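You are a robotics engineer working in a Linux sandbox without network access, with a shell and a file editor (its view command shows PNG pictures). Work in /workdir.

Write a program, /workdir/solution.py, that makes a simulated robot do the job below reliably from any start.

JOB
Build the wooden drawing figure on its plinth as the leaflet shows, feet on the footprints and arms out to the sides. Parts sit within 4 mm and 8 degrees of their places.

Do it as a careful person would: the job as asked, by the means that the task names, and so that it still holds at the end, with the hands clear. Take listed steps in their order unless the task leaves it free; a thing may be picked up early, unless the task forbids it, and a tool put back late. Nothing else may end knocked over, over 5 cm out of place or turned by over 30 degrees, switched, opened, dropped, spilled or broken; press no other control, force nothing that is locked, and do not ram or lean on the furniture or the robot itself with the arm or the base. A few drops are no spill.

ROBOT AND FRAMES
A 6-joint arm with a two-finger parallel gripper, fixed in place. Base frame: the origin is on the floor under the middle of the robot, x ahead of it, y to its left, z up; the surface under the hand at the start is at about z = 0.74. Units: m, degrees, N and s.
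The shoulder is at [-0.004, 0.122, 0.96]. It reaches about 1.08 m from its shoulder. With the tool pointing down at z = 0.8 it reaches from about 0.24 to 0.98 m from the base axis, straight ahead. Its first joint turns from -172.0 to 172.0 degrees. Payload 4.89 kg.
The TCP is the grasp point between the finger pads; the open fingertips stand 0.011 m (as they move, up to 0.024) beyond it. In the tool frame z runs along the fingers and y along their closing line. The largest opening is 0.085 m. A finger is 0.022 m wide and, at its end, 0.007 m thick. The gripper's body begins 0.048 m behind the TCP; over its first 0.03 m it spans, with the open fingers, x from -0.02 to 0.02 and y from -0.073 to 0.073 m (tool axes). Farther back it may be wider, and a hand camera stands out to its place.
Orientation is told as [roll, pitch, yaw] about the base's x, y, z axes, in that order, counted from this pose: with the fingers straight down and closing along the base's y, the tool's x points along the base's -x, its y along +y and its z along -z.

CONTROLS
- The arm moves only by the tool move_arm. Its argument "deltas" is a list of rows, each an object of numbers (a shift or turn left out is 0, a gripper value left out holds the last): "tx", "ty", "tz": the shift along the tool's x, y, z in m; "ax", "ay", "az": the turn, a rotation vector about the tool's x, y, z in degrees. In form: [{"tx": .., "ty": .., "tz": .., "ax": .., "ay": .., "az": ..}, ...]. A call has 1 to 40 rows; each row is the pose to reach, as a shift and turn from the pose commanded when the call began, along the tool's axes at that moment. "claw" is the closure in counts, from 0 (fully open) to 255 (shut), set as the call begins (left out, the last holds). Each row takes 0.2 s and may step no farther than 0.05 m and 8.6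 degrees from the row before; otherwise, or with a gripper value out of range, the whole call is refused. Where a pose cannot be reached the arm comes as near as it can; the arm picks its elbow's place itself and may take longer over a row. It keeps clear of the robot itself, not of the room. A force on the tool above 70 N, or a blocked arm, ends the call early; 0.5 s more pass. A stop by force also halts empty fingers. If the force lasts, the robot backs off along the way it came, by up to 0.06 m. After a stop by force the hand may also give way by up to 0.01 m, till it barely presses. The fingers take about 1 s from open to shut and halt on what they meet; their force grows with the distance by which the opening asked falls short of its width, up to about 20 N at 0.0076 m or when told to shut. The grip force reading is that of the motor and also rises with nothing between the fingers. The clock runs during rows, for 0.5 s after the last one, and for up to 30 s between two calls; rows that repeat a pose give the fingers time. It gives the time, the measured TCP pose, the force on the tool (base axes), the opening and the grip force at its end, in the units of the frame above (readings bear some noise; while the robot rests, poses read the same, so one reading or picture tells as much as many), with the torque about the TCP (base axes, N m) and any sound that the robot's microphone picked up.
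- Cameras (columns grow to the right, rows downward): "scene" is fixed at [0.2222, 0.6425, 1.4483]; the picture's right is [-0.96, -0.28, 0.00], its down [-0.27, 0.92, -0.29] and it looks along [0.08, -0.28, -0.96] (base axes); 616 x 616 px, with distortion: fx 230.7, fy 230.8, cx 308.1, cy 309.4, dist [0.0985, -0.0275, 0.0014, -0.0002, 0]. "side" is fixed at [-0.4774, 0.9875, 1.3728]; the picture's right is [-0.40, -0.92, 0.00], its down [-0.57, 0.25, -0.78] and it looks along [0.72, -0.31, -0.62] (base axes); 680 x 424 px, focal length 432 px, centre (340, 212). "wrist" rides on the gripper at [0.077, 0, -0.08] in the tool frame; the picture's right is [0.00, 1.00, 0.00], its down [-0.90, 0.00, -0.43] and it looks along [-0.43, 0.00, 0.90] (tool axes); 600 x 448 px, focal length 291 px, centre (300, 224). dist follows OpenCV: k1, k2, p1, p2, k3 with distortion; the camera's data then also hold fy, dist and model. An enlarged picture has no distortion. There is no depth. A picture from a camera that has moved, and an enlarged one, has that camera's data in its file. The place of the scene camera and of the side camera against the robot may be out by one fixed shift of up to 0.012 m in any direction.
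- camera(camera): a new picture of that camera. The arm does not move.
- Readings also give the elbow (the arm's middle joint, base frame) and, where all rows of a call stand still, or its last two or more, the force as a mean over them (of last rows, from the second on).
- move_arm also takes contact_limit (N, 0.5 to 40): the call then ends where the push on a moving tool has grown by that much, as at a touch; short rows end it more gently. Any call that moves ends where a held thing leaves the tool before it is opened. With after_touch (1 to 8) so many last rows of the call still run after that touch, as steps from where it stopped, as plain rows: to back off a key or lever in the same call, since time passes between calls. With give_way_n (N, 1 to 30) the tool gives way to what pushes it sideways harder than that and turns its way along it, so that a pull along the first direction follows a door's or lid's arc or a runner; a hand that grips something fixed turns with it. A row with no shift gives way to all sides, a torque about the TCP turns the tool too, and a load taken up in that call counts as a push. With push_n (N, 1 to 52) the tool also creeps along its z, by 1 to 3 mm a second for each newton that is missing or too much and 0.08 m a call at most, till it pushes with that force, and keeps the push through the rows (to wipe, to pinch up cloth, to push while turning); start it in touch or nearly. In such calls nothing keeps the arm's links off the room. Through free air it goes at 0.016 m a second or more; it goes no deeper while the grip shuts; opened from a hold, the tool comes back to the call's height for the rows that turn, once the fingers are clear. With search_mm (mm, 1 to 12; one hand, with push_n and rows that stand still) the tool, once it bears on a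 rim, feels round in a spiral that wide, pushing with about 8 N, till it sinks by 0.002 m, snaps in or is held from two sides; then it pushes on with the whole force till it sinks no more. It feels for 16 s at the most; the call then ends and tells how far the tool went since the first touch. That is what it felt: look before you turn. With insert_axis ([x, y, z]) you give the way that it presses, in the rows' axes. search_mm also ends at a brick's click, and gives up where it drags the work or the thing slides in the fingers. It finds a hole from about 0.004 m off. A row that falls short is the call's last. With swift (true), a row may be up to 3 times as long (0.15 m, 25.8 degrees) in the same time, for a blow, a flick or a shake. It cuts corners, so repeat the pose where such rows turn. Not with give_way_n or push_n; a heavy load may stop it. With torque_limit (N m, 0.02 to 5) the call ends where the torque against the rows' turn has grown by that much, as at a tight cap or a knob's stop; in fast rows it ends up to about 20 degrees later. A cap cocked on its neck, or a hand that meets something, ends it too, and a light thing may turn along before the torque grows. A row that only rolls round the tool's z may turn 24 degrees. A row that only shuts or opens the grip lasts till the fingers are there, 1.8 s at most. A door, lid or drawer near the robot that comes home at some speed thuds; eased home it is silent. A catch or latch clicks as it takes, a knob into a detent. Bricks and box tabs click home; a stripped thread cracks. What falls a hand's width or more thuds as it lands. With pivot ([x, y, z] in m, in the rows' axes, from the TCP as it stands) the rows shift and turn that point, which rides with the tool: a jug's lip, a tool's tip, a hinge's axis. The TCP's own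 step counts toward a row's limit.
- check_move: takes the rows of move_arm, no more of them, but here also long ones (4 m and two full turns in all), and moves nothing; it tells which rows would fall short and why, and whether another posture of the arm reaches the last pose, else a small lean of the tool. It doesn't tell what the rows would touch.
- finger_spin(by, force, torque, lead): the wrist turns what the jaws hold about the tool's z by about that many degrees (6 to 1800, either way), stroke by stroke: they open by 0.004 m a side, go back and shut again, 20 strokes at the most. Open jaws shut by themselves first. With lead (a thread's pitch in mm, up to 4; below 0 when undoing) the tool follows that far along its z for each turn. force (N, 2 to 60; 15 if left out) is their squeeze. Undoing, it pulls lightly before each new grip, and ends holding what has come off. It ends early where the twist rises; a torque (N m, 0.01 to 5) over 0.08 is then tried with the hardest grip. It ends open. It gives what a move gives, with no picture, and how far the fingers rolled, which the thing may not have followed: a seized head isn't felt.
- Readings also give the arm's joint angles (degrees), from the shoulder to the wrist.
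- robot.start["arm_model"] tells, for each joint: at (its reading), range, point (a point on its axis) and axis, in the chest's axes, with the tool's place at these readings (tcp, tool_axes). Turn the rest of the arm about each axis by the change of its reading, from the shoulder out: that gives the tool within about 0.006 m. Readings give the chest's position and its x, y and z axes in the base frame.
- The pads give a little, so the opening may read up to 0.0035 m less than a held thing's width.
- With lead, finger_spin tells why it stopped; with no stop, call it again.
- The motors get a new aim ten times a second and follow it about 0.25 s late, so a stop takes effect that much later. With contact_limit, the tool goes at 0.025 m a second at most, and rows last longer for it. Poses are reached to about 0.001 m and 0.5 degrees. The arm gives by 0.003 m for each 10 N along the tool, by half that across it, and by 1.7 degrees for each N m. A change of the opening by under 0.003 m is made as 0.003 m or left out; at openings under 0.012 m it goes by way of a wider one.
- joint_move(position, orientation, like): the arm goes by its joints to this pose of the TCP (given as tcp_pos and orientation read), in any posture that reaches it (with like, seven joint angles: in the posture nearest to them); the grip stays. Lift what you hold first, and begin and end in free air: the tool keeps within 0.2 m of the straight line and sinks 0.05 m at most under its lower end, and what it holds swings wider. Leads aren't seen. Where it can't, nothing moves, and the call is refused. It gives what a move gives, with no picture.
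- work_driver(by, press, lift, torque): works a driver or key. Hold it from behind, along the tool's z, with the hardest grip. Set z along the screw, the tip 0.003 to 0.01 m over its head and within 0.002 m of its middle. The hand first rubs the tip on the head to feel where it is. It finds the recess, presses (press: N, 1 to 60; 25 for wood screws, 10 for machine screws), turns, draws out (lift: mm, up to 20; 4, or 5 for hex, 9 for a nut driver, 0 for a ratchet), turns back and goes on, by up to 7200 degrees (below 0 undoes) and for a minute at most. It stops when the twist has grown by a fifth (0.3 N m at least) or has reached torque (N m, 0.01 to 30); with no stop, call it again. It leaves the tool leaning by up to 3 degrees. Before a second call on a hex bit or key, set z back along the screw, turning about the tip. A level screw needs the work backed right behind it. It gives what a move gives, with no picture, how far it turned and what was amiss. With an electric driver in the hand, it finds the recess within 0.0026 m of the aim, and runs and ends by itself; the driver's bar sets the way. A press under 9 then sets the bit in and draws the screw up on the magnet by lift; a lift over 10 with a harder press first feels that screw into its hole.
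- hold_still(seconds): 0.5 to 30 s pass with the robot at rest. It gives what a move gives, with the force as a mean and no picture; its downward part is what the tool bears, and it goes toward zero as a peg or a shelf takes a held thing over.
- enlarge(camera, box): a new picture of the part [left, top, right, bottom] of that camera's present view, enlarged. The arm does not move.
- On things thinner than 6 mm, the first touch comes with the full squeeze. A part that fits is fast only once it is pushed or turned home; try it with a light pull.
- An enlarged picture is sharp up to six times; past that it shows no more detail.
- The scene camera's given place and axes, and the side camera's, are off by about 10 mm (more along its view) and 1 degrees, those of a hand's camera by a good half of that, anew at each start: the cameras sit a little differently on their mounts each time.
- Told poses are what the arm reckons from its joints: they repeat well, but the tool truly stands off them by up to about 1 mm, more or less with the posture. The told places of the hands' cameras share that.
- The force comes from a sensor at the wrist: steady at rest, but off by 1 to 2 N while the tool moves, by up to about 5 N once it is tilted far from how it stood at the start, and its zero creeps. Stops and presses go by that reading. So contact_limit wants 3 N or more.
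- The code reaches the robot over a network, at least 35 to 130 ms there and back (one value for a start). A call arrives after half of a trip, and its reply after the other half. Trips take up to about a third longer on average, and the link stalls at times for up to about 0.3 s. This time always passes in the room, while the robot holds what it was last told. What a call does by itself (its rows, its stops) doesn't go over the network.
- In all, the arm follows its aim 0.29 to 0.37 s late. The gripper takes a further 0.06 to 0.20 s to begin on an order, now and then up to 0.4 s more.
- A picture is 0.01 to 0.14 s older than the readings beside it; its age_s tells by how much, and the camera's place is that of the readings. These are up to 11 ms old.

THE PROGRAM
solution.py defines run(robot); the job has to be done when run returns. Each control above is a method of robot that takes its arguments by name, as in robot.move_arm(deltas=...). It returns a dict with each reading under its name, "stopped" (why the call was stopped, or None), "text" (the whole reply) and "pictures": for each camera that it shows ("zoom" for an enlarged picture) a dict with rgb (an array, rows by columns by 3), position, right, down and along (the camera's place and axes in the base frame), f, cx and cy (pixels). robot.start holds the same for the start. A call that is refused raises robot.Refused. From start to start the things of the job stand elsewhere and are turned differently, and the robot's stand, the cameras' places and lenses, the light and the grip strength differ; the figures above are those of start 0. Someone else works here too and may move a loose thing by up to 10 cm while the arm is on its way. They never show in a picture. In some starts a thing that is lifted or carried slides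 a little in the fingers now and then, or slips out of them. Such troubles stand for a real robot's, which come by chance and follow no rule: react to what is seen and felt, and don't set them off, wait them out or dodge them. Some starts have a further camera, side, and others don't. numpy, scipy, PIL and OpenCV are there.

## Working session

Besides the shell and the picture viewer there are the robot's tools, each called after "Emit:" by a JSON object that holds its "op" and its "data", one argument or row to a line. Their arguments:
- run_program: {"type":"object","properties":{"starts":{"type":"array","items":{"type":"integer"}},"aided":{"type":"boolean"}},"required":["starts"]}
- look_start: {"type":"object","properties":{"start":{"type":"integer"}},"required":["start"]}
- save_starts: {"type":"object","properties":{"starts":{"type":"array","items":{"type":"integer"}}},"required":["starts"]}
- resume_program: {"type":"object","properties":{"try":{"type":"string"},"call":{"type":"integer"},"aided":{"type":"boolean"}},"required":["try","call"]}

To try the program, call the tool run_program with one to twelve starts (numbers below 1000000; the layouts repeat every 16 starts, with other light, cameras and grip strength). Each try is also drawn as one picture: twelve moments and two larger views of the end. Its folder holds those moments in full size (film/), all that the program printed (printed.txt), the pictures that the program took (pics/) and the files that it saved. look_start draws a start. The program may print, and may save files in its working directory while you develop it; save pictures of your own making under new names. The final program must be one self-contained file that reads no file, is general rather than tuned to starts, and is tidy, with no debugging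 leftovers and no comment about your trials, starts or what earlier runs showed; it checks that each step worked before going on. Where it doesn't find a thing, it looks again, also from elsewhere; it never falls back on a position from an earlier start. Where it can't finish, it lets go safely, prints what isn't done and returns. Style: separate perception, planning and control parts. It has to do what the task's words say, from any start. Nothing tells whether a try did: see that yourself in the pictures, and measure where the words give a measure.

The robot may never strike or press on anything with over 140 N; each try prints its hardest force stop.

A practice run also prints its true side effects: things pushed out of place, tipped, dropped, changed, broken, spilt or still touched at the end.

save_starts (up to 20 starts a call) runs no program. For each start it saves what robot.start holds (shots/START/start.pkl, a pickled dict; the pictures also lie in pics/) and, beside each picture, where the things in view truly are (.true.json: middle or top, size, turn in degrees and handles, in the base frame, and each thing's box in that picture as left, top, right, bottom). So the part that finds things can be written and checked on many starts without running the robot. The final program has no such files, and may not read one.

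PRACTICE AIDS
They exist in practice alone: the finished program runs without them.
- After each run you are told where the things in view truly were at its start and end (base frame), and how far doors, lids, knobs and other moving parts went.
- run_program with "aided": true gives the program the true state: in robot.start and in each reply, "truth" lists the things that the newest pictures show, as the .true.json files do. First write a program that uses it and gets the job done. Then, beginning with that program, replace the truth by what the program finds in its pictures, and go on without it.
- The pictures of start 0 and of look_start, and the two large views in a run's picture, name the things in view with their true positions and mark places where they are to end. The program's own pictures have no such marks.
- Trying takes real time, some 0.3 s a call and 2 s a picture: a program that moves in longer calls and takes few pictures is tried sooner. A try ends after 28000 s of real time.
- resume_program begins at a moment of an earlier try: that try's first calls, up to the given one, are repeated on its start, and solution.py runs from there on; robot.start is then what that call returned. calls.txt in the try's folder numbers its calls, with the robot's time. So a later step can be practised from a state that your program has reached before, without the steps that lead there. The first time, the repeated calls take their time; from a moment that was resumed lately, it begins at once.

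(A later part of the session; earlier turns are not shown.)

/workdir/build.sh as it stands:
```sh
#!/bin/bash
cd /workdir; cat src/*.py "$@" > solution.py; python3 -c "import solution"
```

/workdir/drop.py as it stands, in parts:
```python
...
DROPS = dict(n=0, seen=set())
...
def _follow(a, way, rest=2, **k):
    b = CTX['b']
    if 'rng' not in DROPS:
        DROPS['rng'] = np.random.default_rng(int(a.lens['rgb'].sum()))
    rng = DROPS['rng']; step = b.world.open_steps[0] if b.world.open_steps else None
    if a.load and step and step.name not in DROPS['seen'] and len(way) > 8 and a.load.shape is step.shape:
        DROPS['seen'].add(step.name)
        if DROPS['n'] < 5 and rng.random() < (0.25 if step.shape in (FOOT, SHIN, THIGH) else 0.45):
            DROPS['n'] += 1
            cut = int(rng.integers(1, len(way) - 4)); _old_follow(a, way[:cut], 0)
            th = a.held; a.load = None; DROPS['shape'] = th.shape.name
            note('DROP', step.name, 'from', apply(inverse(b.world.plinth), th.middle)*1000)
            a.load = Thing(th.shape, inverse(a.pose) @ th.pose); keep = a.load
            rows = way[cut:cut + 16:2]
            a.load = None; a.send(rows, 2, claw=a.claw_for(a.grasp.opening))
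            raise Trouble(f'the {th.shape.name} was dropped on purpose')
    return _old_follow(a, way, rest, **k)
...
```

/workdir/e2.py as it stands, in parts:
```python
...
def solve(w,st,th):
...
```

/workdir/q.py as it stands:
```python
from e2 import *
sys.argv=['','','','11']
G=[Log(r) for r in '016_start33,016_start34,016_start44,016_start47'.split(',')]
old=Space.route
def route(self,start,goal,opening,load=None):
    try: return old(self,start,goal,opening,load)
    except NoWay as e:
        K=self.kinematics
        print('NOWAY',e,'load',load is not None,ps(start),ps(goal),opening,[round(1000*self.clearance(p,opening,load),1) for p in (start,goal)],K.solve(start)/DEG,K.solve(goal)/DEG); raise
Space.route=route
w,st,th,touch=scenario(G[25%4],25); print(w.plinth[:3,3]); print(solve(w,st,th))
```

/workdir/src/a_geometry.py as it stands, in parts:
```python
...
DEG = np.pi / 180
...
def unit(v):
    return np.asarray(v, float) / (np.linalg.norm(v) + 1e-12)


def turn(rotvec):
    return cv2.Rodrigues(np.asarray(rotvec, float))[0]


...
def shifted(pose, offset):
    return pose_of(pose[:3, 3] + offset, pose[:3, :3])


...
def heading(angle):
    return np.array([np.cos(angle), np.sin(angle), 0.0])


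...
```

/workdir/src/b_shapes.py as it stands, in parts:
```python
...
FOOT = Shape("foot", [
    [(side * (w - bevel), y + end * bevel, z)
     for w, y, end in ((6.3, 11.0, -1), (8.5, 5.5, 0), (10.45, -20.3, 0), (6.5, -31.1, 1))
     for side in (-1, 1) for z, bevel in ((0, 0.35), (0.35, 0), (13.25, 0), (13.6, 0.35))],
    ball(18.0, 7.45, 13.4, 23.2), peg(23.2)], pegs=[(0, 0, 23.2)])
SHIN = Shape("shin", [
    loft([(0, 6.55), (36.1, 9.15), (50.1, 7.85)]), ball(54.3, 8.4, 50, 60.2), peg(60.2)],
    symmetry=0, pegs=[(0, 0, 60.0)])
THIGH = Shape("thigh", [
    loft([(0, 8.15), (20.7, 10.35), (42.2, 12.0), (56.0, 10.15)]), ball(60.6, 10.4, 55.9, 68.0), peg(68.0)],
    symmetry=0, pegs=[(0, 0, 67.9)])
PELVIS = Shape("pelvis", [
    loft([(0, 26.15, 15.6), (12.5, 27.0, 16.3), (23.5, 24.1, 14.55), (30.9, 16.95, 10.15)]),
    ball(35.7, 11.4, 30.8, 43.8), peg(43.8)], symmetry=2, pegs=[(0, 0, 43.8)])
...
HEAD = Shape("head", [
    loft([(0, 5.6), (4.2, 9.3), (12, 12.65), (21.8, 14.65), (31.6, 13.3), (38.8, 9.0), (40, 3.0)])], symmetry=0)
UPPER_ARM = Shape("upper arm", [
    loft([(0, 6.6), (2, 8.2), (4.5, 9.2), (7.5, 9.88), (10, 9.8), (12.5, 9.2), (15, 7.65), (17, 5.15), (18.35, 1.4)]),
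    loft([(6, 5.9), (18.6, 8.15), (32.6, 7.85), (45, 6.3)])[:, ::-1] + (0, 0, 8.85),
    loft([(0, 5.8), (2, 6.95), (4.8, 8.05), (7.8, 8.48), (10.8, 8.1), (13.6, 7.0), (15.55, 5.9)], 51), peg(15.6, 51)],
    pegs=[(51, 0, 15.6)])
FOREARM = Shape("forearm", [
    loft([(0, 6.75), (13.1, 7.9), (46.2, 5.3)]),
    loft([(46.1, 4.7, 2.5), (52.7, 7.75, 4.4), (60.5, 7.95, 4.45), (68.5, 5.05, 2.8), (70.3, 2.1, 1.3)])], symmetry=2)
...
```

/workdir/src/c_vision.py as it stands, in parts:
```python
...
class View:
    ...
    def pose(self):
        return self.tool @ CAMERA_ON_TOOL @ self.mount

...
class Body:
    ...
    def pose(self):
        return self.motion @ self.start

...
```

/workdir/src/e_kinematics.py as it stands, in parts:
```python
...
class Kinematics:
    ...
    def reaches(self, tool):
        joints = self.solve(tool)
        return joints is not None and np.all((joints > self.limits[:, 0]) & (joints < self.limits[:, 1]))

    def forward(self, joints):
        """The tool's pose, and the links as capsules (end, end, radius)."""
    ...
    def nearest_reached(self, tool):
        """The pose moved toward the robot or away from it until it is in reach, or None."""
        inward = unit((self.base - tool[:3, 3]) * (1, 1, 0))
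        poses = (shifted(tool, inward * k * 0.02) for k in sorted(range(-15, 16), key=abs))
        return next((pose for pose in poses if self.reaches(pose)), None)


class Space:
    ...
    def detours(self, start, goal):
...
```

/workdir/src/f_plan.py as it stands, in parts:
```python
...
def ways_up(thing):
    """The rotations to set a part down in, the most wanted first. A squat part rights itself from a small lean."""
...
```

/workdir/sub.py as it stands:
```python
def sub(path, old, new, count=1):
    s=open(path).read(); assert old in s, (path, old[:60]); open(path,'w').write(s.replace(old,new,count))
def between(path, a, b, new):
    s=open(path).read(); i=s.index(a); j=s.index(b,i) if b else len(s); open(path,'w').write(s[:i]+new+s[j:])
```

```bash
cd /workdir && python3 - <<'EOF'
from sub import *
p='src/e_kinematics.py'
between(p,'    def detours(self, start, goal):','def box_clearance','''    def detours(self, start, goal):
        """Stops between two tool poses: none, then ever higher ones, then such that swerve on the way up or down."""
        def raised(pose, height, aside=0):
            rise = max(min(start[2, 3], goal[2, 3]) + height - pose[2, 3], 0)
            return self.kinematics.nearest_reached(shifted(pose, Z * rise + aside))

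        yield []
        for height in (0.03, 0.06, 0.1, 0.15, 0.2, 0.26, 0.32, 0.4):
            first, last = raised(start, height), raised(goal, height)
            if first is None or last is None:
                continue
            yield [first, last]
            middle = self.kinematics.forward((self.kinematics.solve(first) + self.kinematics.solve(last)) / 2)[0]
            for pull in (0.12, 0.24):
                drawn_in = shifted(middle, unit((self.kinematics.base - middle[:3, 3]) * (1, 1, 0)) * pull)
                if self.kinematics.reaches(drawn_in):
                    yield [first, drawn_in, last]
        for aside in (0.08 * heading(angle * DEG) for angle in range(0, 360, 45)):
            for stops in ([raised(start, 0.1, aside), raised(start, 0.38, aside), raised(goal, 0.38)],
                          [raised(start, 0.38), raised(goal, 0.38, aside), raised(goal, 0.1, aside)]):
                if all(stop is not None for stop in stops):
                    yield stops


''')
p='src/f_plan.py'
between(p,'def ways_up(thing):',None,'''def ways_up(thing):
    """The rotations to set a part down in, the most wanted first. A squat part rights itself from a lean."""
    down = -thing.pose[2, :3]
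    if thing.shape.squat and not thing.upright:
        yield turn(unit(np.cross(down, -Z)) * 20 * DEG)
    yield np.eye(3)
    if down[2] > 0.5:
        yield from (rest[:3, :3] for rest in thing.shape.rests if abs(rest[2, 2]) < 0.3)
    if not thing.upright:
        yield thing.pose[:3, :3]


''')
EOF
OMP_NUM_THREADS=1 python3 q.py;  (OMP_NUM_THREADS=1 python3 e2.py 016_start33,016_start34,016_start44,016_start47 'range(0,30)' > o1.txt & OMP_NUM_THREADS=1 python3 e2.py 016_start33,016_start34,016_start44,016_start47 'range(30,60)' > o2.txt; wait); cat o1.txt o2.txt
```

```text
[0.27 0.71 0.74]
['up(69,38,46,f7)', 'fit(16,0,0)']
0 right forearm [ 0.13 -0.04] r0.59 down [-0.4  0.9  0.1] T PUSH!(0,15,15) up!(15,30,63) fit(9,0,0) 30s
1 pelvis [-0.1  -0.11] r0.70 down [0.  1.  0.2]  up(54,20,59) fit(33,0,0) 4s
2 left upper arm [ 0.12 -0.12] r0.67 down [ 0.  -1.   0.2]  up(69,38,46,f7) fit(16,0,0) 6s
3 left upper arm [ 0.15 -0.05] r0.53 down [0.  1.  0.2] T lie(69,2,2) up(69,38,46,f7) fit(16,0,0) 9s
4 right upper arm [ 0.23 -0.09] r0.50 down [-0.1 -0.6  0.8]  lie(69,5,38) up(69,20,64,f9) fit(16,0,0) 14s
5 head [ 0.25 -0.26] r0.41 down [-0. -0. -1.]  fit(29,0,0) 3s
6 left thigh [0.03 0.09] r0.89 down [-0.9  0.5 -0.1] T lie(24,0,0) up(24,20,66) fit(24,0,0) 8s
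7 left forearm [ 0.38 -0.18] r0.36 down [-0. -0. -1.]  fit(9,10,10) 2s
8 right upper arm [ 0.17 -0.07] r0.54 down [ 0.  -1.   0.2]  lie(69,2,2) up(69,64,20,f2) onelook fit(16,0,0) 12s
9 left thigh [0.06 0.09] r0.79 down [-0.9  0.5 -0.1] T lie(24,0,0) up(24,30,56) fit(24,0,0) 8s
10 left upper arm [-0.09 -0.13] r0.79 down [-0. -0. -1.]  fit(16,0,0) 3s
11 left foot [-0.02 -0.13] r0.55 down [-0. -1. -0.]  up(21,0,70,f1) fit(42,0,0) 5s
12 chest [ 0.05 -0.13] r0.57 down [-0. -0. -1.]  fit(33,0,0) 1s
13 right forearm [0.07 0.02] r0.72 down [0.5 0.9 0. ] T PUSH!(0,30,30) lie(16,10,10) up(15,30,63) fit(9,10,10) 28s
14 left foot [-0.04  0.14] r0.98 down [0.1 0.9 0.4]  up(21,39,58) fit(42,0,0) 3s
15 left forearm [ 0.27 -0.04] r0.51 down [-0. -0. -1.] T fit(9,0,0) 5s
16 chest [-0.07 -0.15] r0.65 down [ 0.1  1.  -0.2]  lie(78,11,11) up(15,20,59) fit(33,0,0) 13s
17 right upper arm [ 0.04 -0.16] r0.58 down [ 0.1  0.9 -0.4]  up(69,4,49) fit(16,0,0) 6s
18 right forearm [ 0.14 -0.06] r0.71 down [-0. -0. -1.] T fit(9,30,30) 6s
19 chest [-0.2  -0.05] r0.74 down [ 0.1  1.  -0.2]  lie(78,11,11) up(15,10,69) fit(33,0,0) 11s
20 right forearm [ 0.25 -0.29] r0.32 down [-0.9 -0.5  0. ]  up(16,70,21) fit(9,20,20) 17s
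21 left shin [ 0.16 -0.11] r0.57 down [ 1.  -0.1 -0.1]  up(18,38,48) fit(18,0,0) 5s
22 left upper arm [ 0.08 -0.09] r0.72 down [ 0.  -1.   0.2]  up(69,30,54,f8) fit(16,0,0) 8s
23 right foot [ 0.   -0.12] r0.55 down [0.1 0.9 0.4]  up(21,31,66) fit(42,0,0) 3s
24 right thigh [0.14 0.19] r0.79 down [-0.9  0.5 -0.1] T lie(24,0,0) up(24,20,66) fit(24,0,0) 8s
25 pelvis [-0.08 -0.05] r0.74 down [-0. -0. -1.]  fit(33,0,0) 1s
26 right forearm [ 0.1  -0.14] r0.67 down [-0. -0. -1.]  fit(9,30,30) 3s
27 right foot [-0.06 -0.15] r0.57 down [0.1 0.9 0.4]  up(21,52,44) fit(42,0,0) 4s
28 head [0.23 0.09] r0.66 down [-0. -0. -1.] T fit(29,0,0) 4s
29 left forearm [0.1  0.12] r0.82 down [-0.  -1.   0.1] T up(15,52,42) fit(9,10,10) 12s
30 left foot [-0.14  0.14] r1.03 down [-1.   0.1 -0. ]  lie(42,45,45) up(42,4,70) fit(42,0,0) 8s
31 chest [-0.08 -0.08] r0.63 down [ 0.1  1.  -0.2]  up(15,10,69) fit(33,0,0) 5s
32 right forearm [ 0.04 -0.06] r0.63 down [-0. -0. -1.] T fit(9,10,10) 6s
33 right forearm [-0.06  0.09] r0.85 down [-0. -0. -1.]  up(16,52,52) fit(9,10,10) 31s
34 right foot [-0.07  0.08] r0.94 down [ 1.   0.1 -0. ]  up!(42,4,70) fit(42,0,0) 5s
35 left foot [ 0.   -0.07] r0.58 down [-0.  -0.6  0.8] T PUSH!(0,15,15) lie(21,0,56) up(21,0,70,f1) fit(42,0,0) 36s
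36 right thigh [ 0.06 -0.06] r0.62 down [-0.9  0.5 -0.1] T lie(78,4,4) up(24,20,66) fit(24,0,0) 6s
37 right shin [0.09 0.02] r0.72 down [-0. -0. -1.] T fit(18,0,0) 1s
38 left shin [ 0.15 -0.09] r0.68 down [ 1.  -0.1 -0.1]  up(18,38,48) fit(18,0,0) 5s
39 left forearm [ 0.07 -0.01] r0.60 down [-0.9 -0.5  0. ] T lie(70,45,45) up(15,20,71) fit(9,0,0) 12s
40 chest [-0.05 -0.17] r0.63 down [ 0.1  1.  -0.2]  up(15,10,69) fit(33,0,0) 6s
41 head [ 0.31 -0.07] r0.58 down [ 0. -0.  1.]  lie(29,30,72,f1) up(29,10,68) fit(29,0,0) 10s
42 left foot [-0.08  0.07] r0.94 down [0.1 0.9 0.4]  lie(21,13,13) up(21,31,66) fit(42,0,0) 5s
43 pelvis [-0.09  0.12] r0.79 down [0.  1.  0.2]  up(54,10,69) fit(33,0,0) 5s
44 head [0.1  0.21] r0.82 down [ 0. -0.  1.] T lie!(29,38,64) up(29,45,33) fit(29,20,20) 14s
45 left forearm [0.06 0.12] r0.82 down [-0.  -1.   0.1]  PUSH!(0,30,30) lie(16,10,10) up(15,38,56) fit(9,0,0) 24s
46 pelvis [-0.04 -0.08] r0.80 down [0.  1.  0.2] T lie(54,3,3) up(54,10,69) fit(33,0,0) 8s
47 left foot [-0.21 -0.1 ] r0.72 down [0.1 0.9 0.4]  up(21,31,66) fit(42,0,0) 3s
48 left foot [0.02 0.09] r0.76 down [ 1.   0.1 -0. ]  lie(14,10,10) up(42,45,25,f0) fit(42,0,0) 7s
49 right foot [-0.1   0.02] r0.81 down [-0.  -0.6  0.8]  lie(21,0,56) up(21,10,60,f0) fit(42,0,0) 6s
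50 left upper arm [ 0.04 -0.07] r0.75 down [-0.1 -0.6  0.8] T lie(69,5,38) up(69,20,64,f9) fit(16,0,0) 10s
51 right thigh [0.09 0.08] r0.67 down [-0.9  0.5 -0.1] T lie(78,4,4) up(24,20,66) fit(24,0,0) 7s
52 left forearm [0.1  0.19] r0.81 down [ 1.  -0.1  0. ]  lie(16,0,0) up(15,38,52) fit(9,20,20) 21s
53 right upper arm [ 0.09 -0.15] r0.57 down [0.  1.  0.2]  lie(69,2,2) up(69,58,26,f4) fit(16,20,20) 9s
54 right thigh [0.34 0.03] r0.74 down [-0.9  0.5 -0.1] T up(24,20,66) fit(24,0,0) 5s
55 left forearm [ 0.07 -0.03] r0.58 down [-0.4  0.9  0.1] T PUSH!(0,30,30) lie(16,0,0) up(15,58,35) fit(9,0,0) 21s
56 right thigh [-0.06  0.13] r0.84 down [-0.9  0.5 -0.1]  lie(24,0,0) up(24,30,56) fit(24,0,0) 8s
57 right foot [-0.04 -0.07] r0.70 down [0.1 0.9 0.4]  up(21,52,44) fit(42,0,0) 3s
58 pelvis [-0.07 -0.09] r0.80 down [0.  1.  0.2] T lie(54,3,3) up(54,10,69) fit(33,0,0) 9s
59 left upper arm [ 0.09 -0.04] r0.56 down [ 0.1  0.9 -0.4] T PUSH!(0,15,15) up(69,4,49) fit(16,0,0) 13s
```

```bash
cd /workdir && python3 - <<'EOF'
from sub import *
sub('drop.py',"if DROPS['n'] < 5 and rng.random() < (0.25 if step.shape in (FOOT, SHIN, THIGH) else 0.45):","if DROPS['n'] < 6 and rng.random() < {FOOT: .6, PELVIS: .8, UPPER_ARM: .8, HEAD: .4, FOREARM: .3}.get(step.shape, .1):")
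EOF
./build.sh dev.py drop.py
```

```text
(no output)
```

Emit:
{"op": "run_program", "data": {
  "starts": [96,97,99,100],
  "aided": true
}}

```text
start 96: the program ran to its end; ended at 1005 s after 510 calls; force stops 0; side effects: none; picture: runs/019_start96/film.png
truly, at the start (base frame, m): wooden foot middle [0.062, 0.823, 0.757], turned 27.0 degrees; wooden foot middle [0.13, 0.91, 0.757], turned -178.0 degrees; wooden shin middle [0.084, 0.873, 0.775], turned -123.0 degrees; wooden shin middle [0.199, 0.608, 0.787], turned -76.0 degrees; wooden thigh middle [0.4, 0.642, 0.779], turned -162.0 degrees; wooden thigh middle [0.24, 0.49, 0.779], turned 38.0 degrees; wooden pelvis middle [0.248, 0.759, 0.767], turned 171.0 degrees; wooden chest middle [-0.161, 0.838, 0.779], turned -64.0 degrees; wooden head middle [0.264, 0.634, 0.772], turned -129.0 degrees; wooden upper arm middle [0.497, 0.592, 0.753], turned -64.0 degrees; wooden upper arm middle [0.148, 0.547, 0.753], turned 3.0 degrees; wooden forearm middle [0.295, 0.531, 0.787], turned -40.0 degrees; wooden forearm middle [0.374, 0.542, 0.787], turned -40.0 degrees
truly, at the end (base frame, m): wooden foot middle [0.118, 0.72, 0.777], turned -46.0 degrees; wooden foot middle [0.14, 0.698, 0.777], turned -45.0 degrees; wooden shin middle [0.147, 0.705, 0.818], turned -63.0 degrees; wooden shin middle [0.126, 0.727, 0.818], turned 89.0 degrees; wooden thigh middle [0.147, 0.706, 0.882], turned 48.0 degrees; wooden thigh middle [0.126, 0.727, 0.882], turned -62.0 degrees; wooden pelvis middle [0.103, 0.548, 0.755], turned -110.0 degrees; wooden chest middle [-0.161, 0.838, 0.779], turned -64.0 degrees; wooden head middle [0.264, 0.634, 0.772], turned -129.0 degrees; wooden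 upper arm middle [0.497, 0.592, 0.753], turned -64.0 degrees; wooden upper arm middle [0.157, 0.552, 0.753], turned -7.0 degrees; wooden forearm middle [0.295, 0.531, 0.787], turned -40.0 degrees; wooden forearm middle [0.374, 0.542, 0.787], turned -40.0 degrees; peg board middle [0.294, 0.57, 0.751], turned -40.0 degrees
186s Trouble: the foot was dropped on purpose.
470s Trouble: the pelvis was dropped on purpose.
592s Trouble: the pelvis slipped out of the fingers.
760s Trouble: the pelvis slipped out of the fingers.
818s Trouble: the pelvis is missing or can't be taken.
893s Trouble: the pelvis is missing or can't be taken.
971s Trouble: the pelvis is missing or can't be taken.
1005s Not done: pelvis, chest, head, right upper arm, left upper arm, right forearm, left forearm

start 97: the program ran to its end; ended at 1401 s after 774 calls; force stops 0; side effects: none; picture: runs/019_start97/film.png
truly, at the start (base frame, m): wooden foot middle [0.713, 0.417, 0.757], turned 109.0 degrees; wooden foot middle [0.737, 0.546, 0.757], turned 167.0 degrees; wooden shin middle [0.432, 0.407, 0.775], turned -39.0 degrees; wooden shin middle [0.475, 0.149, 0.775], turned -59.0 degrees; wooden thigh middle [0.713, 0.325, 0.779], turned -107.0 degrees; wooden thigh middle [0.489, 0.423, 0.779], turned 122.0 degrees; wooden pelvis middle [0.569, 0.583, 0.767], turned -26.0 degrees; wooden chest middle [0.379, 0.486, 0.779], turned 125.0 degrees; wooden head middle [0.731, 0.263, 0.76], turned -99.0 degrees; wooden upper arm middle [0.409, 0.66, 0.753], turned -171.0 degrees; wooden upper arm middle [0.498, 0.211, 0.753], turned -38.0 degrees; wooden forearm middle [0.588, 0.249, 0.787], turned -90.0 degrees; wooden forearm middle [0.647, 0.195, 0.787], turned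 -90.0 degrees; figure plinth middle [0.595, 0.46, 0.755], turned -90.0 degrees; peg board middle [0.618, 0.275, 0.751], turned -90.0 degrees
truly, at the end (base frame, m): wooden foot middle [0.593, 0.445, 0.777], turned -89.0 degrees; wooden foot middle [0.593, 0.475, 0.777], turned -90.0 degrees; wooden shin middle [0.603, 0.445, 0.818], turned -103.0 degrees; wooden shin middle [0.602, 0.475, 0.818], turned -162.0 degrees; wooden thigh middle [0.603, 0.445, 0.882], turned 162.0 degrees; wooden thigh middle [0.602, 0.475, 0.882], turned -76.0 degrees; wooden pelvis middle [0.603, 0.46, 0.938], turned -89.0 degrees; wooden chest middle [0.603, 0.46, 0.993], turned -90.0 degrees; wooden head middle [-0.018, 0.203, 0.06], turned -30.0 degrees; wooden upper arm middle [0.409, 0.66, 0.753], turned -171.0 degrees; wooden upper arm middle [0.498, 0.211, 0.753], turned -38.0 degrees; wooden forearm middle [0.588, 0.249, 0.787], turned -90.0 degrees; wooden forearm middle [0.647, 0.195, 0.787], turned -90.0 degrees
193s Trouble: the foot was dropped on purpose.
553s Trouble: something has come to lie beside the pelvis.
633s Trouble: the pelvis was dropped on purpose.
803s Trouble: the head was dropped on purpose.
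998s Trouble: the head is missing or can't be taken.
1192s Trouble: the head is missing or can't be taken.
1396s Trouble: the head is missing or can't be taken.
1401s Not done: head, right upper arm, left upper arm, right forearm, left forearm

start 99: the program ran to its end; ended at 929 s after 560 calls; force stops 0; side effects: none; picture: runs/019_start99/film.png
truly, at the start (base frame, m): wooden foot middle [0.122, 0.868, 0.757], turned 88.0 degrees; wooden foot middle [-0.072, 0.751, 0.757], turned 177.0 degrees; wooden shin middle [0.18, 0.785, 0.775], turned 0.0 degrees; wooden shin middle [0.193, 0.832, 0.775], turned 141.0 degrees; wooden thigh middle [0.228, 0.402, 0.779], turned -126.0 degrees; wooden thigh middle [0.205, 0.438, 0.779], turned -64.0 degrees; wooden pelvis middle [0.018, 0.613, 0.767], turned -36.0 degrees; wooden chest middle [-0.08, 0.924, 0.779], turned 148.0 degrees; wooden head middle [0.391, 0.443, 0.76], turned 88.0 degrees; wooden upper arm middle [0.211, 0.502, 0.753], turned -136.0 degrees; wooden upper arm middle [0.123, 0.532, 0.753], turned -56.0 degrees; wooden forearm middle [0.294, 0.568, 0.787], turned -53.0 degrees; wooden forearm middle [0.373, 0.561, 0.787], turned -53.0 degrees; peg board middle [0.302, 0.606, 0.751], turned -53.0 degrees
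truly, at the end (base frame, m): wooden foot middle [0.151, 0.754, 0.777], turned 50.0 degrees; wooden foot middle [0.118, 0.719, 0.777], turned -45.0 degrees; wooden shin middle [0.18, 0.785, 0.775], turned 0.0 degrees; wooden shin middle [0.193, 0.832, 0.775], turned 141.0 degrees; wooden thigh middle [0.228, 0.402, 0.779], turned -126.0 degrees; wooden thigh middle [0.205, 0.438, 0.779], turned -64.0 degrees; wooden pelvis middle [0.018, 0.613, 0.767], turned -36.0 degrees; wooden chest middle [-0.08, 0.924, 0.779], turned 148.0 degrees; wooden head middle [0.391, 0.443, 0.76], turned 88.0 degrees; wooden upper arm middle [0.211, 0.502, 0.753], turned -136.0 degrees; wooden upper arm middle [0.123, 0.532, 0.753], turned -56.0 degrees; wooden forearm middle [0.294, 0.568, 0.787], turned -53.0 degrees; wooden forearm middle [0.373, 0.561, 0.787], turned -53.0 degrees
143s Trouble: the foot was dropped on purpose.
219s The right foot has slid in the fingers.
299s Trouble: the foot was dropped on purpose.
504s Trouble: the left foot is missing or can't be taken.
716s Trouble: the left foot is missing or can't be taken.
925s Trouble: the left foot is missing or can't be taken.
929s Not done: left foot, right shin, left shin, right thigh, left thigh, pelvis, chest, head, right upper arm, left upper arm, right forearm, left forearm

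start 100: the program ran to its end; ended at 2161 s after 1181 calls; force stops 0; side effects: none; picture: runs/019_start100/film.png
truly, at the start (base frame, m): wooden foot middle [0.14, 0.651, 0.757], turned 31.0 degrees; wooden foot middle [0.088, 0.613, 0.757], turned 173.0 degrees; wooden shin middle [0.219, 0.468, 0.775], turned -97.0 degrees; wooden shin middle [0.507, 0.37, 0.775], turned 55.0 degrees; wooden thigh middle [0.171, 0.54, 0.779], turned 177.0 degrees; wooden thigh middle [0.57, 0.412, 0.779], turned 115.0 degrees; wooden pelvis middle [-0.007, 0.727, 0.767], turned -125.0 degrees; wooden chest middle [0.156, 0.832, 0.779], turned -115.0 degrees; wooden head middle [0.421, 0.351, 0.76], turned -99.0 degrees; wooden upper arm middle [0.292, 0.798, 0.753], turned 12.0 degrees; wooden upper arm middle [0.333, 0.452, 0.753], turned -133.0 degrees; wooden forearm middle [0.452, 0.492, 0.787], turned -41.0 degrees; wooden forearm middle [0.531, 0.504, 0.787], turned -41.0 degrees; peg board middle [0.451, 0.532, 0.751], turned -41.0 degrees
truly, at the end (base frame, m): wooden foot middle [0.26, 0.649, 0.777], turned -45.0 degrees; wooden foot middle [0.281, 0.628, 0.777], turned -45.0 degrees; wooden shin middle [0.289, 0.635, 0.818], turned -95.0 degrees; wooden shin middle [0.267, 0.656, 0.818], turned 28.0 degrees; wooden thigh middle [0.289, 0.635, 0.882], turned 148.0 degrees; wooden thigh middle [0.267, 0.656, 0.882], turned -179.0 degrees; wooden pelvis middle [0.278, 0.646, 0.938], turned 136.0 degrees; wooden chest middle [0.276, 0.648, 0.994], turned -45.0 degrees; wooden head middle [0.274, 0.65, 1.042], turned 162.0 degrees; wooden upper arm middle [0.096, 0.724, 0.753], turned 107.0 degrees; wooden upper arm middle [0.232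, 0.692, 0.998], turned 136.0 degrees; wooden forearm middle [0.452, 0.492, 0.787], turned -41.0 degrees; wooden forearm middle [0.531, 0.504, 0.787], turned -41.0 degrees
239s Trouble: the foot was dropped on purpose.
322s The left foot has slid in the fingers.
579s Trouble: the pelvis was dropped on purpose.
685s Trouble: the pelvis slipped out of the fingers.
887s Trouble: the head was dropped on purpose.
1042s Trouble: the upper arm was dropped on purpose.
1141s Trouble: the right upper arm may not sit on its peg.
1212s Trouble: the upper arm was dropped on purpose.
1390s Trouble: the peg for the left upper arm is not where it was.
1676s Trouble: the chest is missing or can't be taken.
1906s Trouble: the chest is missing or can't be taken.
2155s Trouble: the chest is missing or can't be taken.
2161s Not done: chest, head, right upper arm, left upper arm, right forearm, left forearm
```

```bash
cd /workdir; grep -v 'ident\|calib\|  fig\|release' runs/019_start96/notes.txt | cut -c1-200 | awk -F'[][|]' '$2>=430' | grep -v 'held.*loose'
```

```text
[436|131]   held 130 tight [0.08 0.2  0.27] [0.44 0.16 0.  ] perp 0.31 ray 0.12 0.85 191
[440|131]   INSERT err [-0.15  0.3   0.52] dF tool [ 0.24  0.36 -2.3 ]
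[448|133] ===== pelvis [0.25 0.76 0.76] cost 0.14 lean 0 -> 0 w 0.032600000000000004 to [0.14 0.72 0.91]
[453|135]   locate [133, 134] pelvis [-0.29  0.32  0.65] [-0.01  0.03 -0.66] 0.93 0.93
[456|137]   locate [133, 134, 136] pelvis [-0.    0.05  0.01] [ 0.   -0.   -0.02] 0.92 0.96
[461|137]   grip True 0.032 0.0326 F [ 0.11 -0.12  0.59]
[467|137] DROP pelvis from [ 47.89 116.29 248.11]
[470|137]   STOP None ['heard: thud'] 0.0449 [242.6 753.6 997.2] [0.25 0.21 0.07]
[470|137] PRINT Trouble: the pelvis was dropped on purpose.
[470|137] REVIEW [0.24 0.75 1.  ]
[492|142] search [0.13 0.71 0.74]
[528|152] found ['pelvis~']
[528|152] found []
[528|152] AFTER [('pelvis', [29.0, 149.0, 15.0], [0.12, 0.98, 0.13])] missing [] next pelvis
[528|152] ===== stage pelvis [0.26 0.79 0.75] cost 1.98 lean 7 -> 7 w 0.054 to [-0.04  0.76  0.76]
[538|154]   locate [152, 153] pelvis [-0.34  0.37  1.14] [-0.26  1.16  0.14] 0.9 0.89
[543|155]   locate [152, 153, 154] pelvis [-0.04  0.11 -0.09] [-0.2  -0.03 -0.06] 0.86 0.9
[549|155]   grip True 0.0534 0.054 F [ 0.36 -0.4   0.34]
[558|156]   held 155 tight [ 0.03 -0.15  0.26] [-0.12  0.01 -0.05] perp 0.19 ray 0.18 0.91 130
[563|156]   STOP stopped in row 11: the force on the tool changed by as much  [] 0.0534 [-32.5 773.9 767. ] [ 0.3 -0.3  0.6]
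[567|156] ===== stage pelvis [-0.03  0.78  0.75] cost 5.71 lean 21 -> 59 w 0.054 to [-0.05  0.73  0.74]
[580|158]   locate [156, 157] pelvis [ 0.06 -0.28  0.6 ] [ 0.18 -0.82 -0.01] 0.93 0.94
[585|160]   locate [156, 157, 159] pelvis [0.   0.03 0.02] [0.02 0.06 0.  ] 0.93 0.95
[590|160]   grip True 0.0538 0.054 F [-0.25  0.29 -0.78]
[592|160]   STOP stopped in row 7: the held thing left the tool; the commande [] 0.0296 [-29.8 777.9 798.4] [-0.27  0.11 -1.14]
[592|160] PRINT Trouble: the pelvis slipped out of the fingers.
[592|160] REVIEW [-0.03  0.78  0.8 ]
[620|165] search [0.13 0.71 0.74]
[653|175] found ['pelvis~']
[653|175] found []
[653|175] AFTER [('pelvis', [-165.0, -82.0, 16.0], [0.14, 0.98, 0.13])] missing [] next pelvis
[653|175] ===== stage pelvis [-0.04  0.77  0.75] cost 2.08 lean 8 -> 8 w 0.054 to [-0.    0.83  0.76]
[663|177]   locate [175, 176] pelvis [-0.77  0.36  0.72] [-1.42  1.39  0.93] 0.91 0.94
[667|178]   locate [175, 176, 177] pelvis [-0.03 -0.03 -0.06] [ 0.1  -0.09 -0.03] 0.9 0.87
[672|178]   grip True 0.0534 0.054 F [ 0.09 -0.23  0.66]
[676|179]   held 178 tight [ 0.01 -0.78  0.15] [ 0.32  0.09 -0.34] perp 0.09 ray 0.10 0.92 129
[681|179]   STOP stopped in row 11: the force on the tool changed by as much  [] 0.0534 [-12.7 812.9 767.7] [ 0.2 -0.1  0.7]
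[686|179] ===== stage pelvis [-0.01  0.82  0.75] cost 5.68 lean 21 -> 58 w 0.054 to [-0.03  0.77  0.74]
[698|181]   locate [179, 180] pelvis [ 0.23 -0.19  0.49] [ 0.61 -0.33 -0.09] 0.9 0.93
[702|183]   locate [179, 180, 182] pelvis [ 0.03 -0.03 -0.09] [-0.02 -0.06 -0.03] 0.87 0.95
[707|183]   grip True 0.0538 0.054 F [ 0.05 -0.13 -0.87]
[724|184]   held 183 tight [ 0.06 -0.38  0.04] [-0.64 -0.09  0.76] perp 0.05 ray -0.03 0.9 213
[729|184]   STOP stopped in row 9: the force on the tool changed by as much a [] 0.0538 [-23.1 766.3 765.1] [ 0.1 -3.9  0.6]
[733|184] ===== pelvis [-0.03  0.78  0.76] cost 0.17 lean 0 -> 0 w 0.032600000000000004 to [0.14 0.72 0.91]
[744|186]   locate [184, 185] pelvis [0.93 7.65 1.65] [-0.04 -0.06 -1.32] 0.9 0.89
[746|188]   locate [184, 185, 187] pelvis [ 0.04  0.01 -0.13] [0.   0.   0.03] 0.91 0.97
[752|188]   grip True 0.032 0.0326 F [ 0.31 -0.04  0.81]
[760|188]   STOP stopped in row 19: the held thing left the tool; the command ['heard: thud'] 0.0 [ 74.7 542.9 965.7] [-0.2  0.2  0.1]
[760|188] PRINT Trouble: the pelvis slipped out of the fingers.
[760|188] REVIEW [0.07 0.54 0.97]
[781|193] search [0.13 0.71 0.74]
[818|203] found ['pelvis~']
[818|203] found []
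[818|203] AFTER [('pelvis', [105.0, -132.0, 19.0], [-0.48, 0.78, 0.42])] missing [] next pelvis
[818|203] PRINT Trouble: the pelvis is missing or can't be taken.
[818|203] REVIEW [0.09 0.77 1.15]
[869|208] search [0.13 0.71 0.74]
[893|215] found []
[893|215] AFTER [('pelvis', [105.0, -132.0, 19.0], [-0.48, 0.78, 0.42])] missing [] next pelvis
[893|215] PRINT Trouble: the pelvis is missing or can't be taken.
[893|215] REVIEW [0.25 0.76 1.15]
[947|220] search [0.13 0.71 0.74]
[971|227] found []
[971|227] AFTER [('pelvis', [105.0, -132.0, 19.0], [-0.48, 0.78, 0.42])] missing [] next pelvis
[971|227] PRINT Trouble: the pelvis is missing or can't be taken.
[1005|227] PRINT Not done: pelvis, chest, head, right upper arm, left upper arm, right forearm, left forearm
[1005|227] RSS 469 cpu 273
```

```bash
cd /workdir && grep -v 'calib\|  fig\|release\|held' runs/019_start99/notes.txt | cut -c1-200 | awk -F'[][|]' '$2>=110 && $2<720'; echo; grep -v 'calib\|  fig\|release\|held\|INSERT\|grip' runs/019_start97/notes.txt | cut -c1-200 | awk -F'[][|]' '($2>=185 && $2<300) || ($2>540 && $2<1000)'
```

```text
[129|64]   locate [62, 63] foot [-0.06 -0.26  0.72] [ 0.06 -0.06 -0.11] 0.87 0.96
[131|65]   locate [62, 63, 64] foot [-0.02  0.05  0.02] [ 0.   -0.    0.21] 0.9 0.98
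[136|65]   grip True 0.042 0.0421 F [-0.98 -0.19  0.62]
[141|65] DROP right foot from [-160.74 -104.81   99.59]
[143|65] PRINT Trouble: the foot was dropped on purpose.
[143|65] REVIEW [-0.03  0.75  0.86]
[156|67] search [0.13 0.71 0.74]
[190|80] ident [74, 76, 78] [-0.06  0.76] foot:0.57
[190|80] ident [75, 77, 79] [-0.29  1.01] foot~:0.11
[190|80] found ['foot']
[190|80] found []
[190|80] AFTER [('foot', [-119.0, 105.0, 9.0], [-0.0, 0.0, -1.0]), ('foot', [-164.0, -98.0, 10.0], [0.0, -0.0, -1.0])] missing [] next right foot
[190|80] ===== right foot [-0.05  0.76  0.75] cost 0.40 lean 0 -> 0 w 0.042100000000000005 to [0.13 0.73 0.76]
[197|82]   locate [80, 81] foot [ 0.26 -0.14  0.39] [ 0.03 -0.04 -0.29] 0.9 0.94
[199|83]   locate [80, 81, 82] foot [-0.04  0.01 -0.08] [ 0.   -0.    0.18] 0.92 0.98
[204|83]   grip True 0.042 0.0421 F [-0.22 -0.16  0.55]
[219|86]   SLID [-0.44  0.03  6.4 ] rv [-0.11 -0.38 -0.63] 0.94
[219|86] PRINT The right foot has slid in the fingers.
[229|87]   STOP stopped in row 10: the force on the tool changed by as much  [] 0.042 [-33.2 757.6 771.4] [-0.3  0.4  1.6]
[233|87] ===== right foot [-0.03  0.76  0.75] cost 0.43 lean 0 -> 0 w 0.042100000000000005 to [0.13 0.73 0.76]
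[237|89]   locate [87, 88] foot [ 0.26 -0.35  0.93] [-0.16 -0.05 -0.02] 0.92 0.97
[239|91]   locate [87, 88, 90] foot [ 0.    0.01 -0.01] [-0.   -0.    0.12] 0.93 0.96
[244|91]   grip True 0.042 0.0421 F [-0.56 -0.29  0.3 ]
[258|94]   INSERT err [0.18 0.23 9.2 ] dF tool [-0.11 -0.27  0.42]
[258|94]   STOP stopped in row 10: the force on the tool changed by as much  [] 0.042 [119.4 719.7 793.6] [-0.5 -0.2 -0.7]
[269|97]   INSERT err [-0.1   0.04  0.41] dF tool [ 0.03 -0.04 -0.7 ]
[276|99] ===== left foot [0.12 0.87 0.75] cost 1.32 lean 0 -> 0 w 0.042100000000000005 to [0.15 0.71 0.76]
[284|101]   locate [99, 100] foot [ 0.26 -0.93  0.67] [0.03 0.02 0.7 ] 0.96 0.98
[286|103]   locate [99, 100, 102] foot [-0.06  0.05  0.09] [ 0.   -0.   -0.04] 0.94 0.99
[291|103]   grip True 0.042 0.0421 F [-0.39  0.27  0.79]
[296|103] DROP left foot from [-15.09  45.25 106.04]
[299|103] PRINT Trouble: the foot was dropped on purpose.
[299|103] REVIEW [0.16 0.72 0.86]
[321|108] search [0.13 0.71 0.74]
[355|118] ident [115, 116, 117] [0.01 1.14] foot~:0.09
[355|118] found []
[355|118] search [0.16 0.72 0.86]
[385|130] ident [125, 126, 128] [-0.29  1.01] foot~:0.13
[385|130] ident [127, 129] [-0.17  1.1 ] foot~:0.16
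[385|130] found []
[385|130] search [0.49 0.54 0.74]
[410|137] found []
[410|137] search [-0.04  1.07  0.74]
[428|142] ident [140, 141] [-0.06  1.35] foot~:0.08
[428|142] found []
[428|142] search [0.24 0.32 0.74]
[449|148] found []
[449|148] search [-0.26  0.81  0.74]
[487|158] ident [155, 156, 157] [-0.07  1.13] foot~:0.09
[487|158] found []
[487|158] search [-0.15  0.43  0.74]
[492|159]   SHORT [-443.75  404.73 1149.86] rv [ -6.34 166.89   0.72] [-394.5  461.8 1149.6] rv [ 18.55 169.5    0.38] time: 492.0
joint angles: [125.4, 24.7, 0.0, 57.5, 76.0, 97.3, 138.2]
[494|159]   SHORT [-303.1   317.85 1149.86] rv [-80.98 157.75   2.12] [-344.8  385.5 1161.9] rv [-36.81 170.7   -0.41] time: 493.9
joint angles: [124.7, 9.0, 0.0, 77.1, 83.8, 94.9, 100.5]
[504|162] found []
[504|162] AFTER [] missing ['foot'] next left foot
[504|162] PRINT Trouble: the left foot is missing or can't be taken.
[504|162] REVIEW [-0.1   0.6   1.15]
[530|167] search [0.13 0.71 0.74]
[562|177] ident [174, 175, 176] [-0.29  1.01] foot~:0.11
[562|177] found []
[562|177] search [-0.1   0.6   1.15]
[596|187] ident [184, 185, 186] [-0.05  1.14] foot~:0.19
[596|187] found []
[596|187] search [-0.15  0.43  0.74]
[601|188]   SHORT [-443.75  404.73 1149.86] rv [ -6.34 166.89   0.72] [-394.1  461.9 1149.8] rv [ 18.43 169.36  -0.23] time: 601.3
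joint angles: [125.3, 25.0, 0.0, 57.0, 75.5, 97.2, 138.1]
[603|188]   SHORT [-303.1   317.85 1149.86] rv [-80.98 157.75   2.12] [-347.3  387.5 1161.3] rv [-35.17 170.99  -0.16] time: 603.2
joint angles: [124.8, 9.4, 0.0, 76.7, 83.8, 94.9, 101.7]
[613|191] found []
[613|191] search [-0.26  0.81  0.74]
[653|201] ident [198, 199, 200] [-0.07  1.13] foot~:0.12
[653|201] found []
[653|201] search [0.24 0.32 0.74]
[675|207] found []
[675|207] search [-0.04  1.07  0.74]
[693|212] ident [210, 211] [-0.06  1.36] foot~:0.09
[693|212] found []
[693|212] search [0.49 0.54 0.74]
[716|219] found []
[716|219] AFTER [] missing ['foot'] next left foot
[716|219] PRINT Trouble: the left foot is missing or can't be taken.
[716|219] REVIEW [0.63 0.53 1.15]
joint angles: [125.3, 24.6, 0.0, 57.7, 76.3, 97.2, 138.2]
joint angles: [124.6, 9.1, 0.0, 76.9, 83.7, 94.7, 101.1]

[190|74] DROP left foot from [-24.08 -23.82 100.4 ]
[193|74] PRINT Trouble: the foot was dropped on purpose.
[193|74] REVIEW [0.55 0.49 0.85]
[216|79] search [0.59 0.46 0.74]
[251|89] ident [86, 87, 88] [0.58 0.55] foot~:0.58
[251|89] found ['foot~']
[251|89] found []
[251|89] AFTER [('foot', [-94.0, -14.0, 10.0], [-1.0, 0.07, 0.03])] missing [] next left foot
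[251|89] ===== stage pelvis [0.57 0.58 0.76] cost 2.61 lean 0 -> 0 w 0.0228 to [0.55 0.66 0.74]
[266|91]   locate [89, 90] pelvis [0.12 0.07 0.01] [-0.21 -0.13  1.4 ] 0.87 0.89
[273|92]   locate [89, 90, 91] pelvis [0.03 0.08 0.13] [-0.01 -0.01  0.11] 0.85 0.9
[292|93]   STOP stopped in row 8: the force on the tool changed by as much a [] 0.0223 [549.4 663.  796.4] [0.  0.1 0. ]
[296|93] ===== stage foot [0.58 0.55 0.75] cost 6.24 lean 20 -> 51 w 0.042100000000000005 to [0.68 0.6  0.75]
[543|143] ===== pelvis [0.55 0.66 0.76] cost 0.16 lean 0 -> 0 w 0.032600000000000004 to [0.6  0.46 0.91]
[551|145]   locate [143, 144] pelvis [ 0.07 -0.13  1.17] [ 0.11 -0.05 -1.4 ] 0.84 0.85
[553|146] stray 145
[553|146] PRINT Trouble: something has come to lie beside the pelvis.
[553|146] REVIEW [0.55 0.66 0.82]
[575|151] search [0.59 0.46 0.74]
[599|158] gone pelvis [0.55 0.66 0.76]
[611|161] ident [158, 159, 160] [0.59 0.74] pelvis:0.57
[611|161] found ['pelvis']
[611|161] found []
[611|161] AFTER [] missing [] next pelvis
[611|161] ===== pelvis [0.59 0.74 0.76] cost 0.98 lean 0 -> 0 w 0.032600000000000004 to [0.6  0.46 0.91]
[617|163]   locate [161, 162] pelvis [0.34 0.26 0.  ] [-0.   -0.08  0.04] 0.86 0.82
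[620|164]   locate [161, 162, 163] pelvis [0.02 0.11 0.1 ] [ 0.   -0.   -0.07] 0.87 0.91
[631|164] DROP pelvis from [-76.91 -63.81 175.7 ]
[633|164]   STOP None ['heard: thud'] 0.0461 [544.5 522.8 945.9] [ 0.43 -0.34 -0.49]
[633|164] PRINT Trouble: the pelvis was dropped on purpose.
[633|164] REVIEW [0.54 0.52 0.95]
[655|169] search [0.59 0.46 0.74]
[691|179] ident [176, 177, 178] [0.53 0.53] pelvis:0.56
[691|179] found ['pelvis']
[691|179] found []
[691|179] AFTER [('pelvis', [-75.0, -66.0, 18.0], [0.0, 0.0, -1.0])] missing [] next pelvis
[691|179] ===== pelvis [0.53 0.53 0.76] cost 3.47 lean 20 -> 19 w 0.032600000000000004 to [0.6  0.46 0.91]
[699|181]   locate [179, 180] pelvis [-0.31 -0.05  0.91] [-0.13 -0.02  0.88] 0.92 0.95
[701|182]   locate [179, 180, 181] pelvis [ 0.1   0.03 -0.15] [-0.   -0.01 -0.27] 0.93 0.96
[728|187] ===== chest [0.38 0.49 0.77] cost 0.01 lean 0 -> 0 w 0.0332 to [0.6  0.46 0.96]
[734|189]   locate [187, 188] chest [0.8  0.54 0.91] [ 0.15 -0.14 -0.07] 0.87 0.88
[737|191]   locate [187, 188, 190] chest [-0.01 -0.05  0.06] [ 0.01 -0.    0.01] 0.85 0.86
[772|196] ===== head [0.73 0.26 0.76] cost 0.00 lean 0 -> 0 w 0.0293 to [0.6  0.46 1.02]
[781|198]   locate [196, 197] head [ 0.87 -0.25  0.57] [-0.01 -0.06 -0.  ] 0.98 0.97
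[785|200]   locate [196, 197, 199] head [0.08 0.08 0.08] [-0. -0.  0.] 0.94 1.0
[800|200] DROP head from [ 52.65 -51.54 337.09]
[803|200]   STOP None ['heard: thud, thud, thud'] 0.0416 [ 553.   443.7 1095.5] [ 0.72 -0.15 -0.23]
[803|200] PRINT Trouble: the head was dropped on purpose.
[803|200] REVIEW [0.55 0.44 1.1 ]
[824|205] search [0.59 0.46 0.74]
[848|212] found []
[848|212] search [0.55 0.44 1.1 ]
[876|219] found []
[876|219] search [0.19 0.46 0.74]
[902|225] found []
[902|225] search [0.39 0.11 0.74]
[931|231] found []
[931|231] search [0.39 0.81 0.74]
[957|238] found []
[957|238] search [0.73 0.08 0.74]
[986|245] found []
[986|245] search [0.73 0.84 0.74]
[998|248] found []
[998|248] AFTER [] missing ['head'] next head
[998|248] PRINT Trouble: the head is missing or can't be taken.
[998|248] REVIEW [0.63 0.55 1.15]
```

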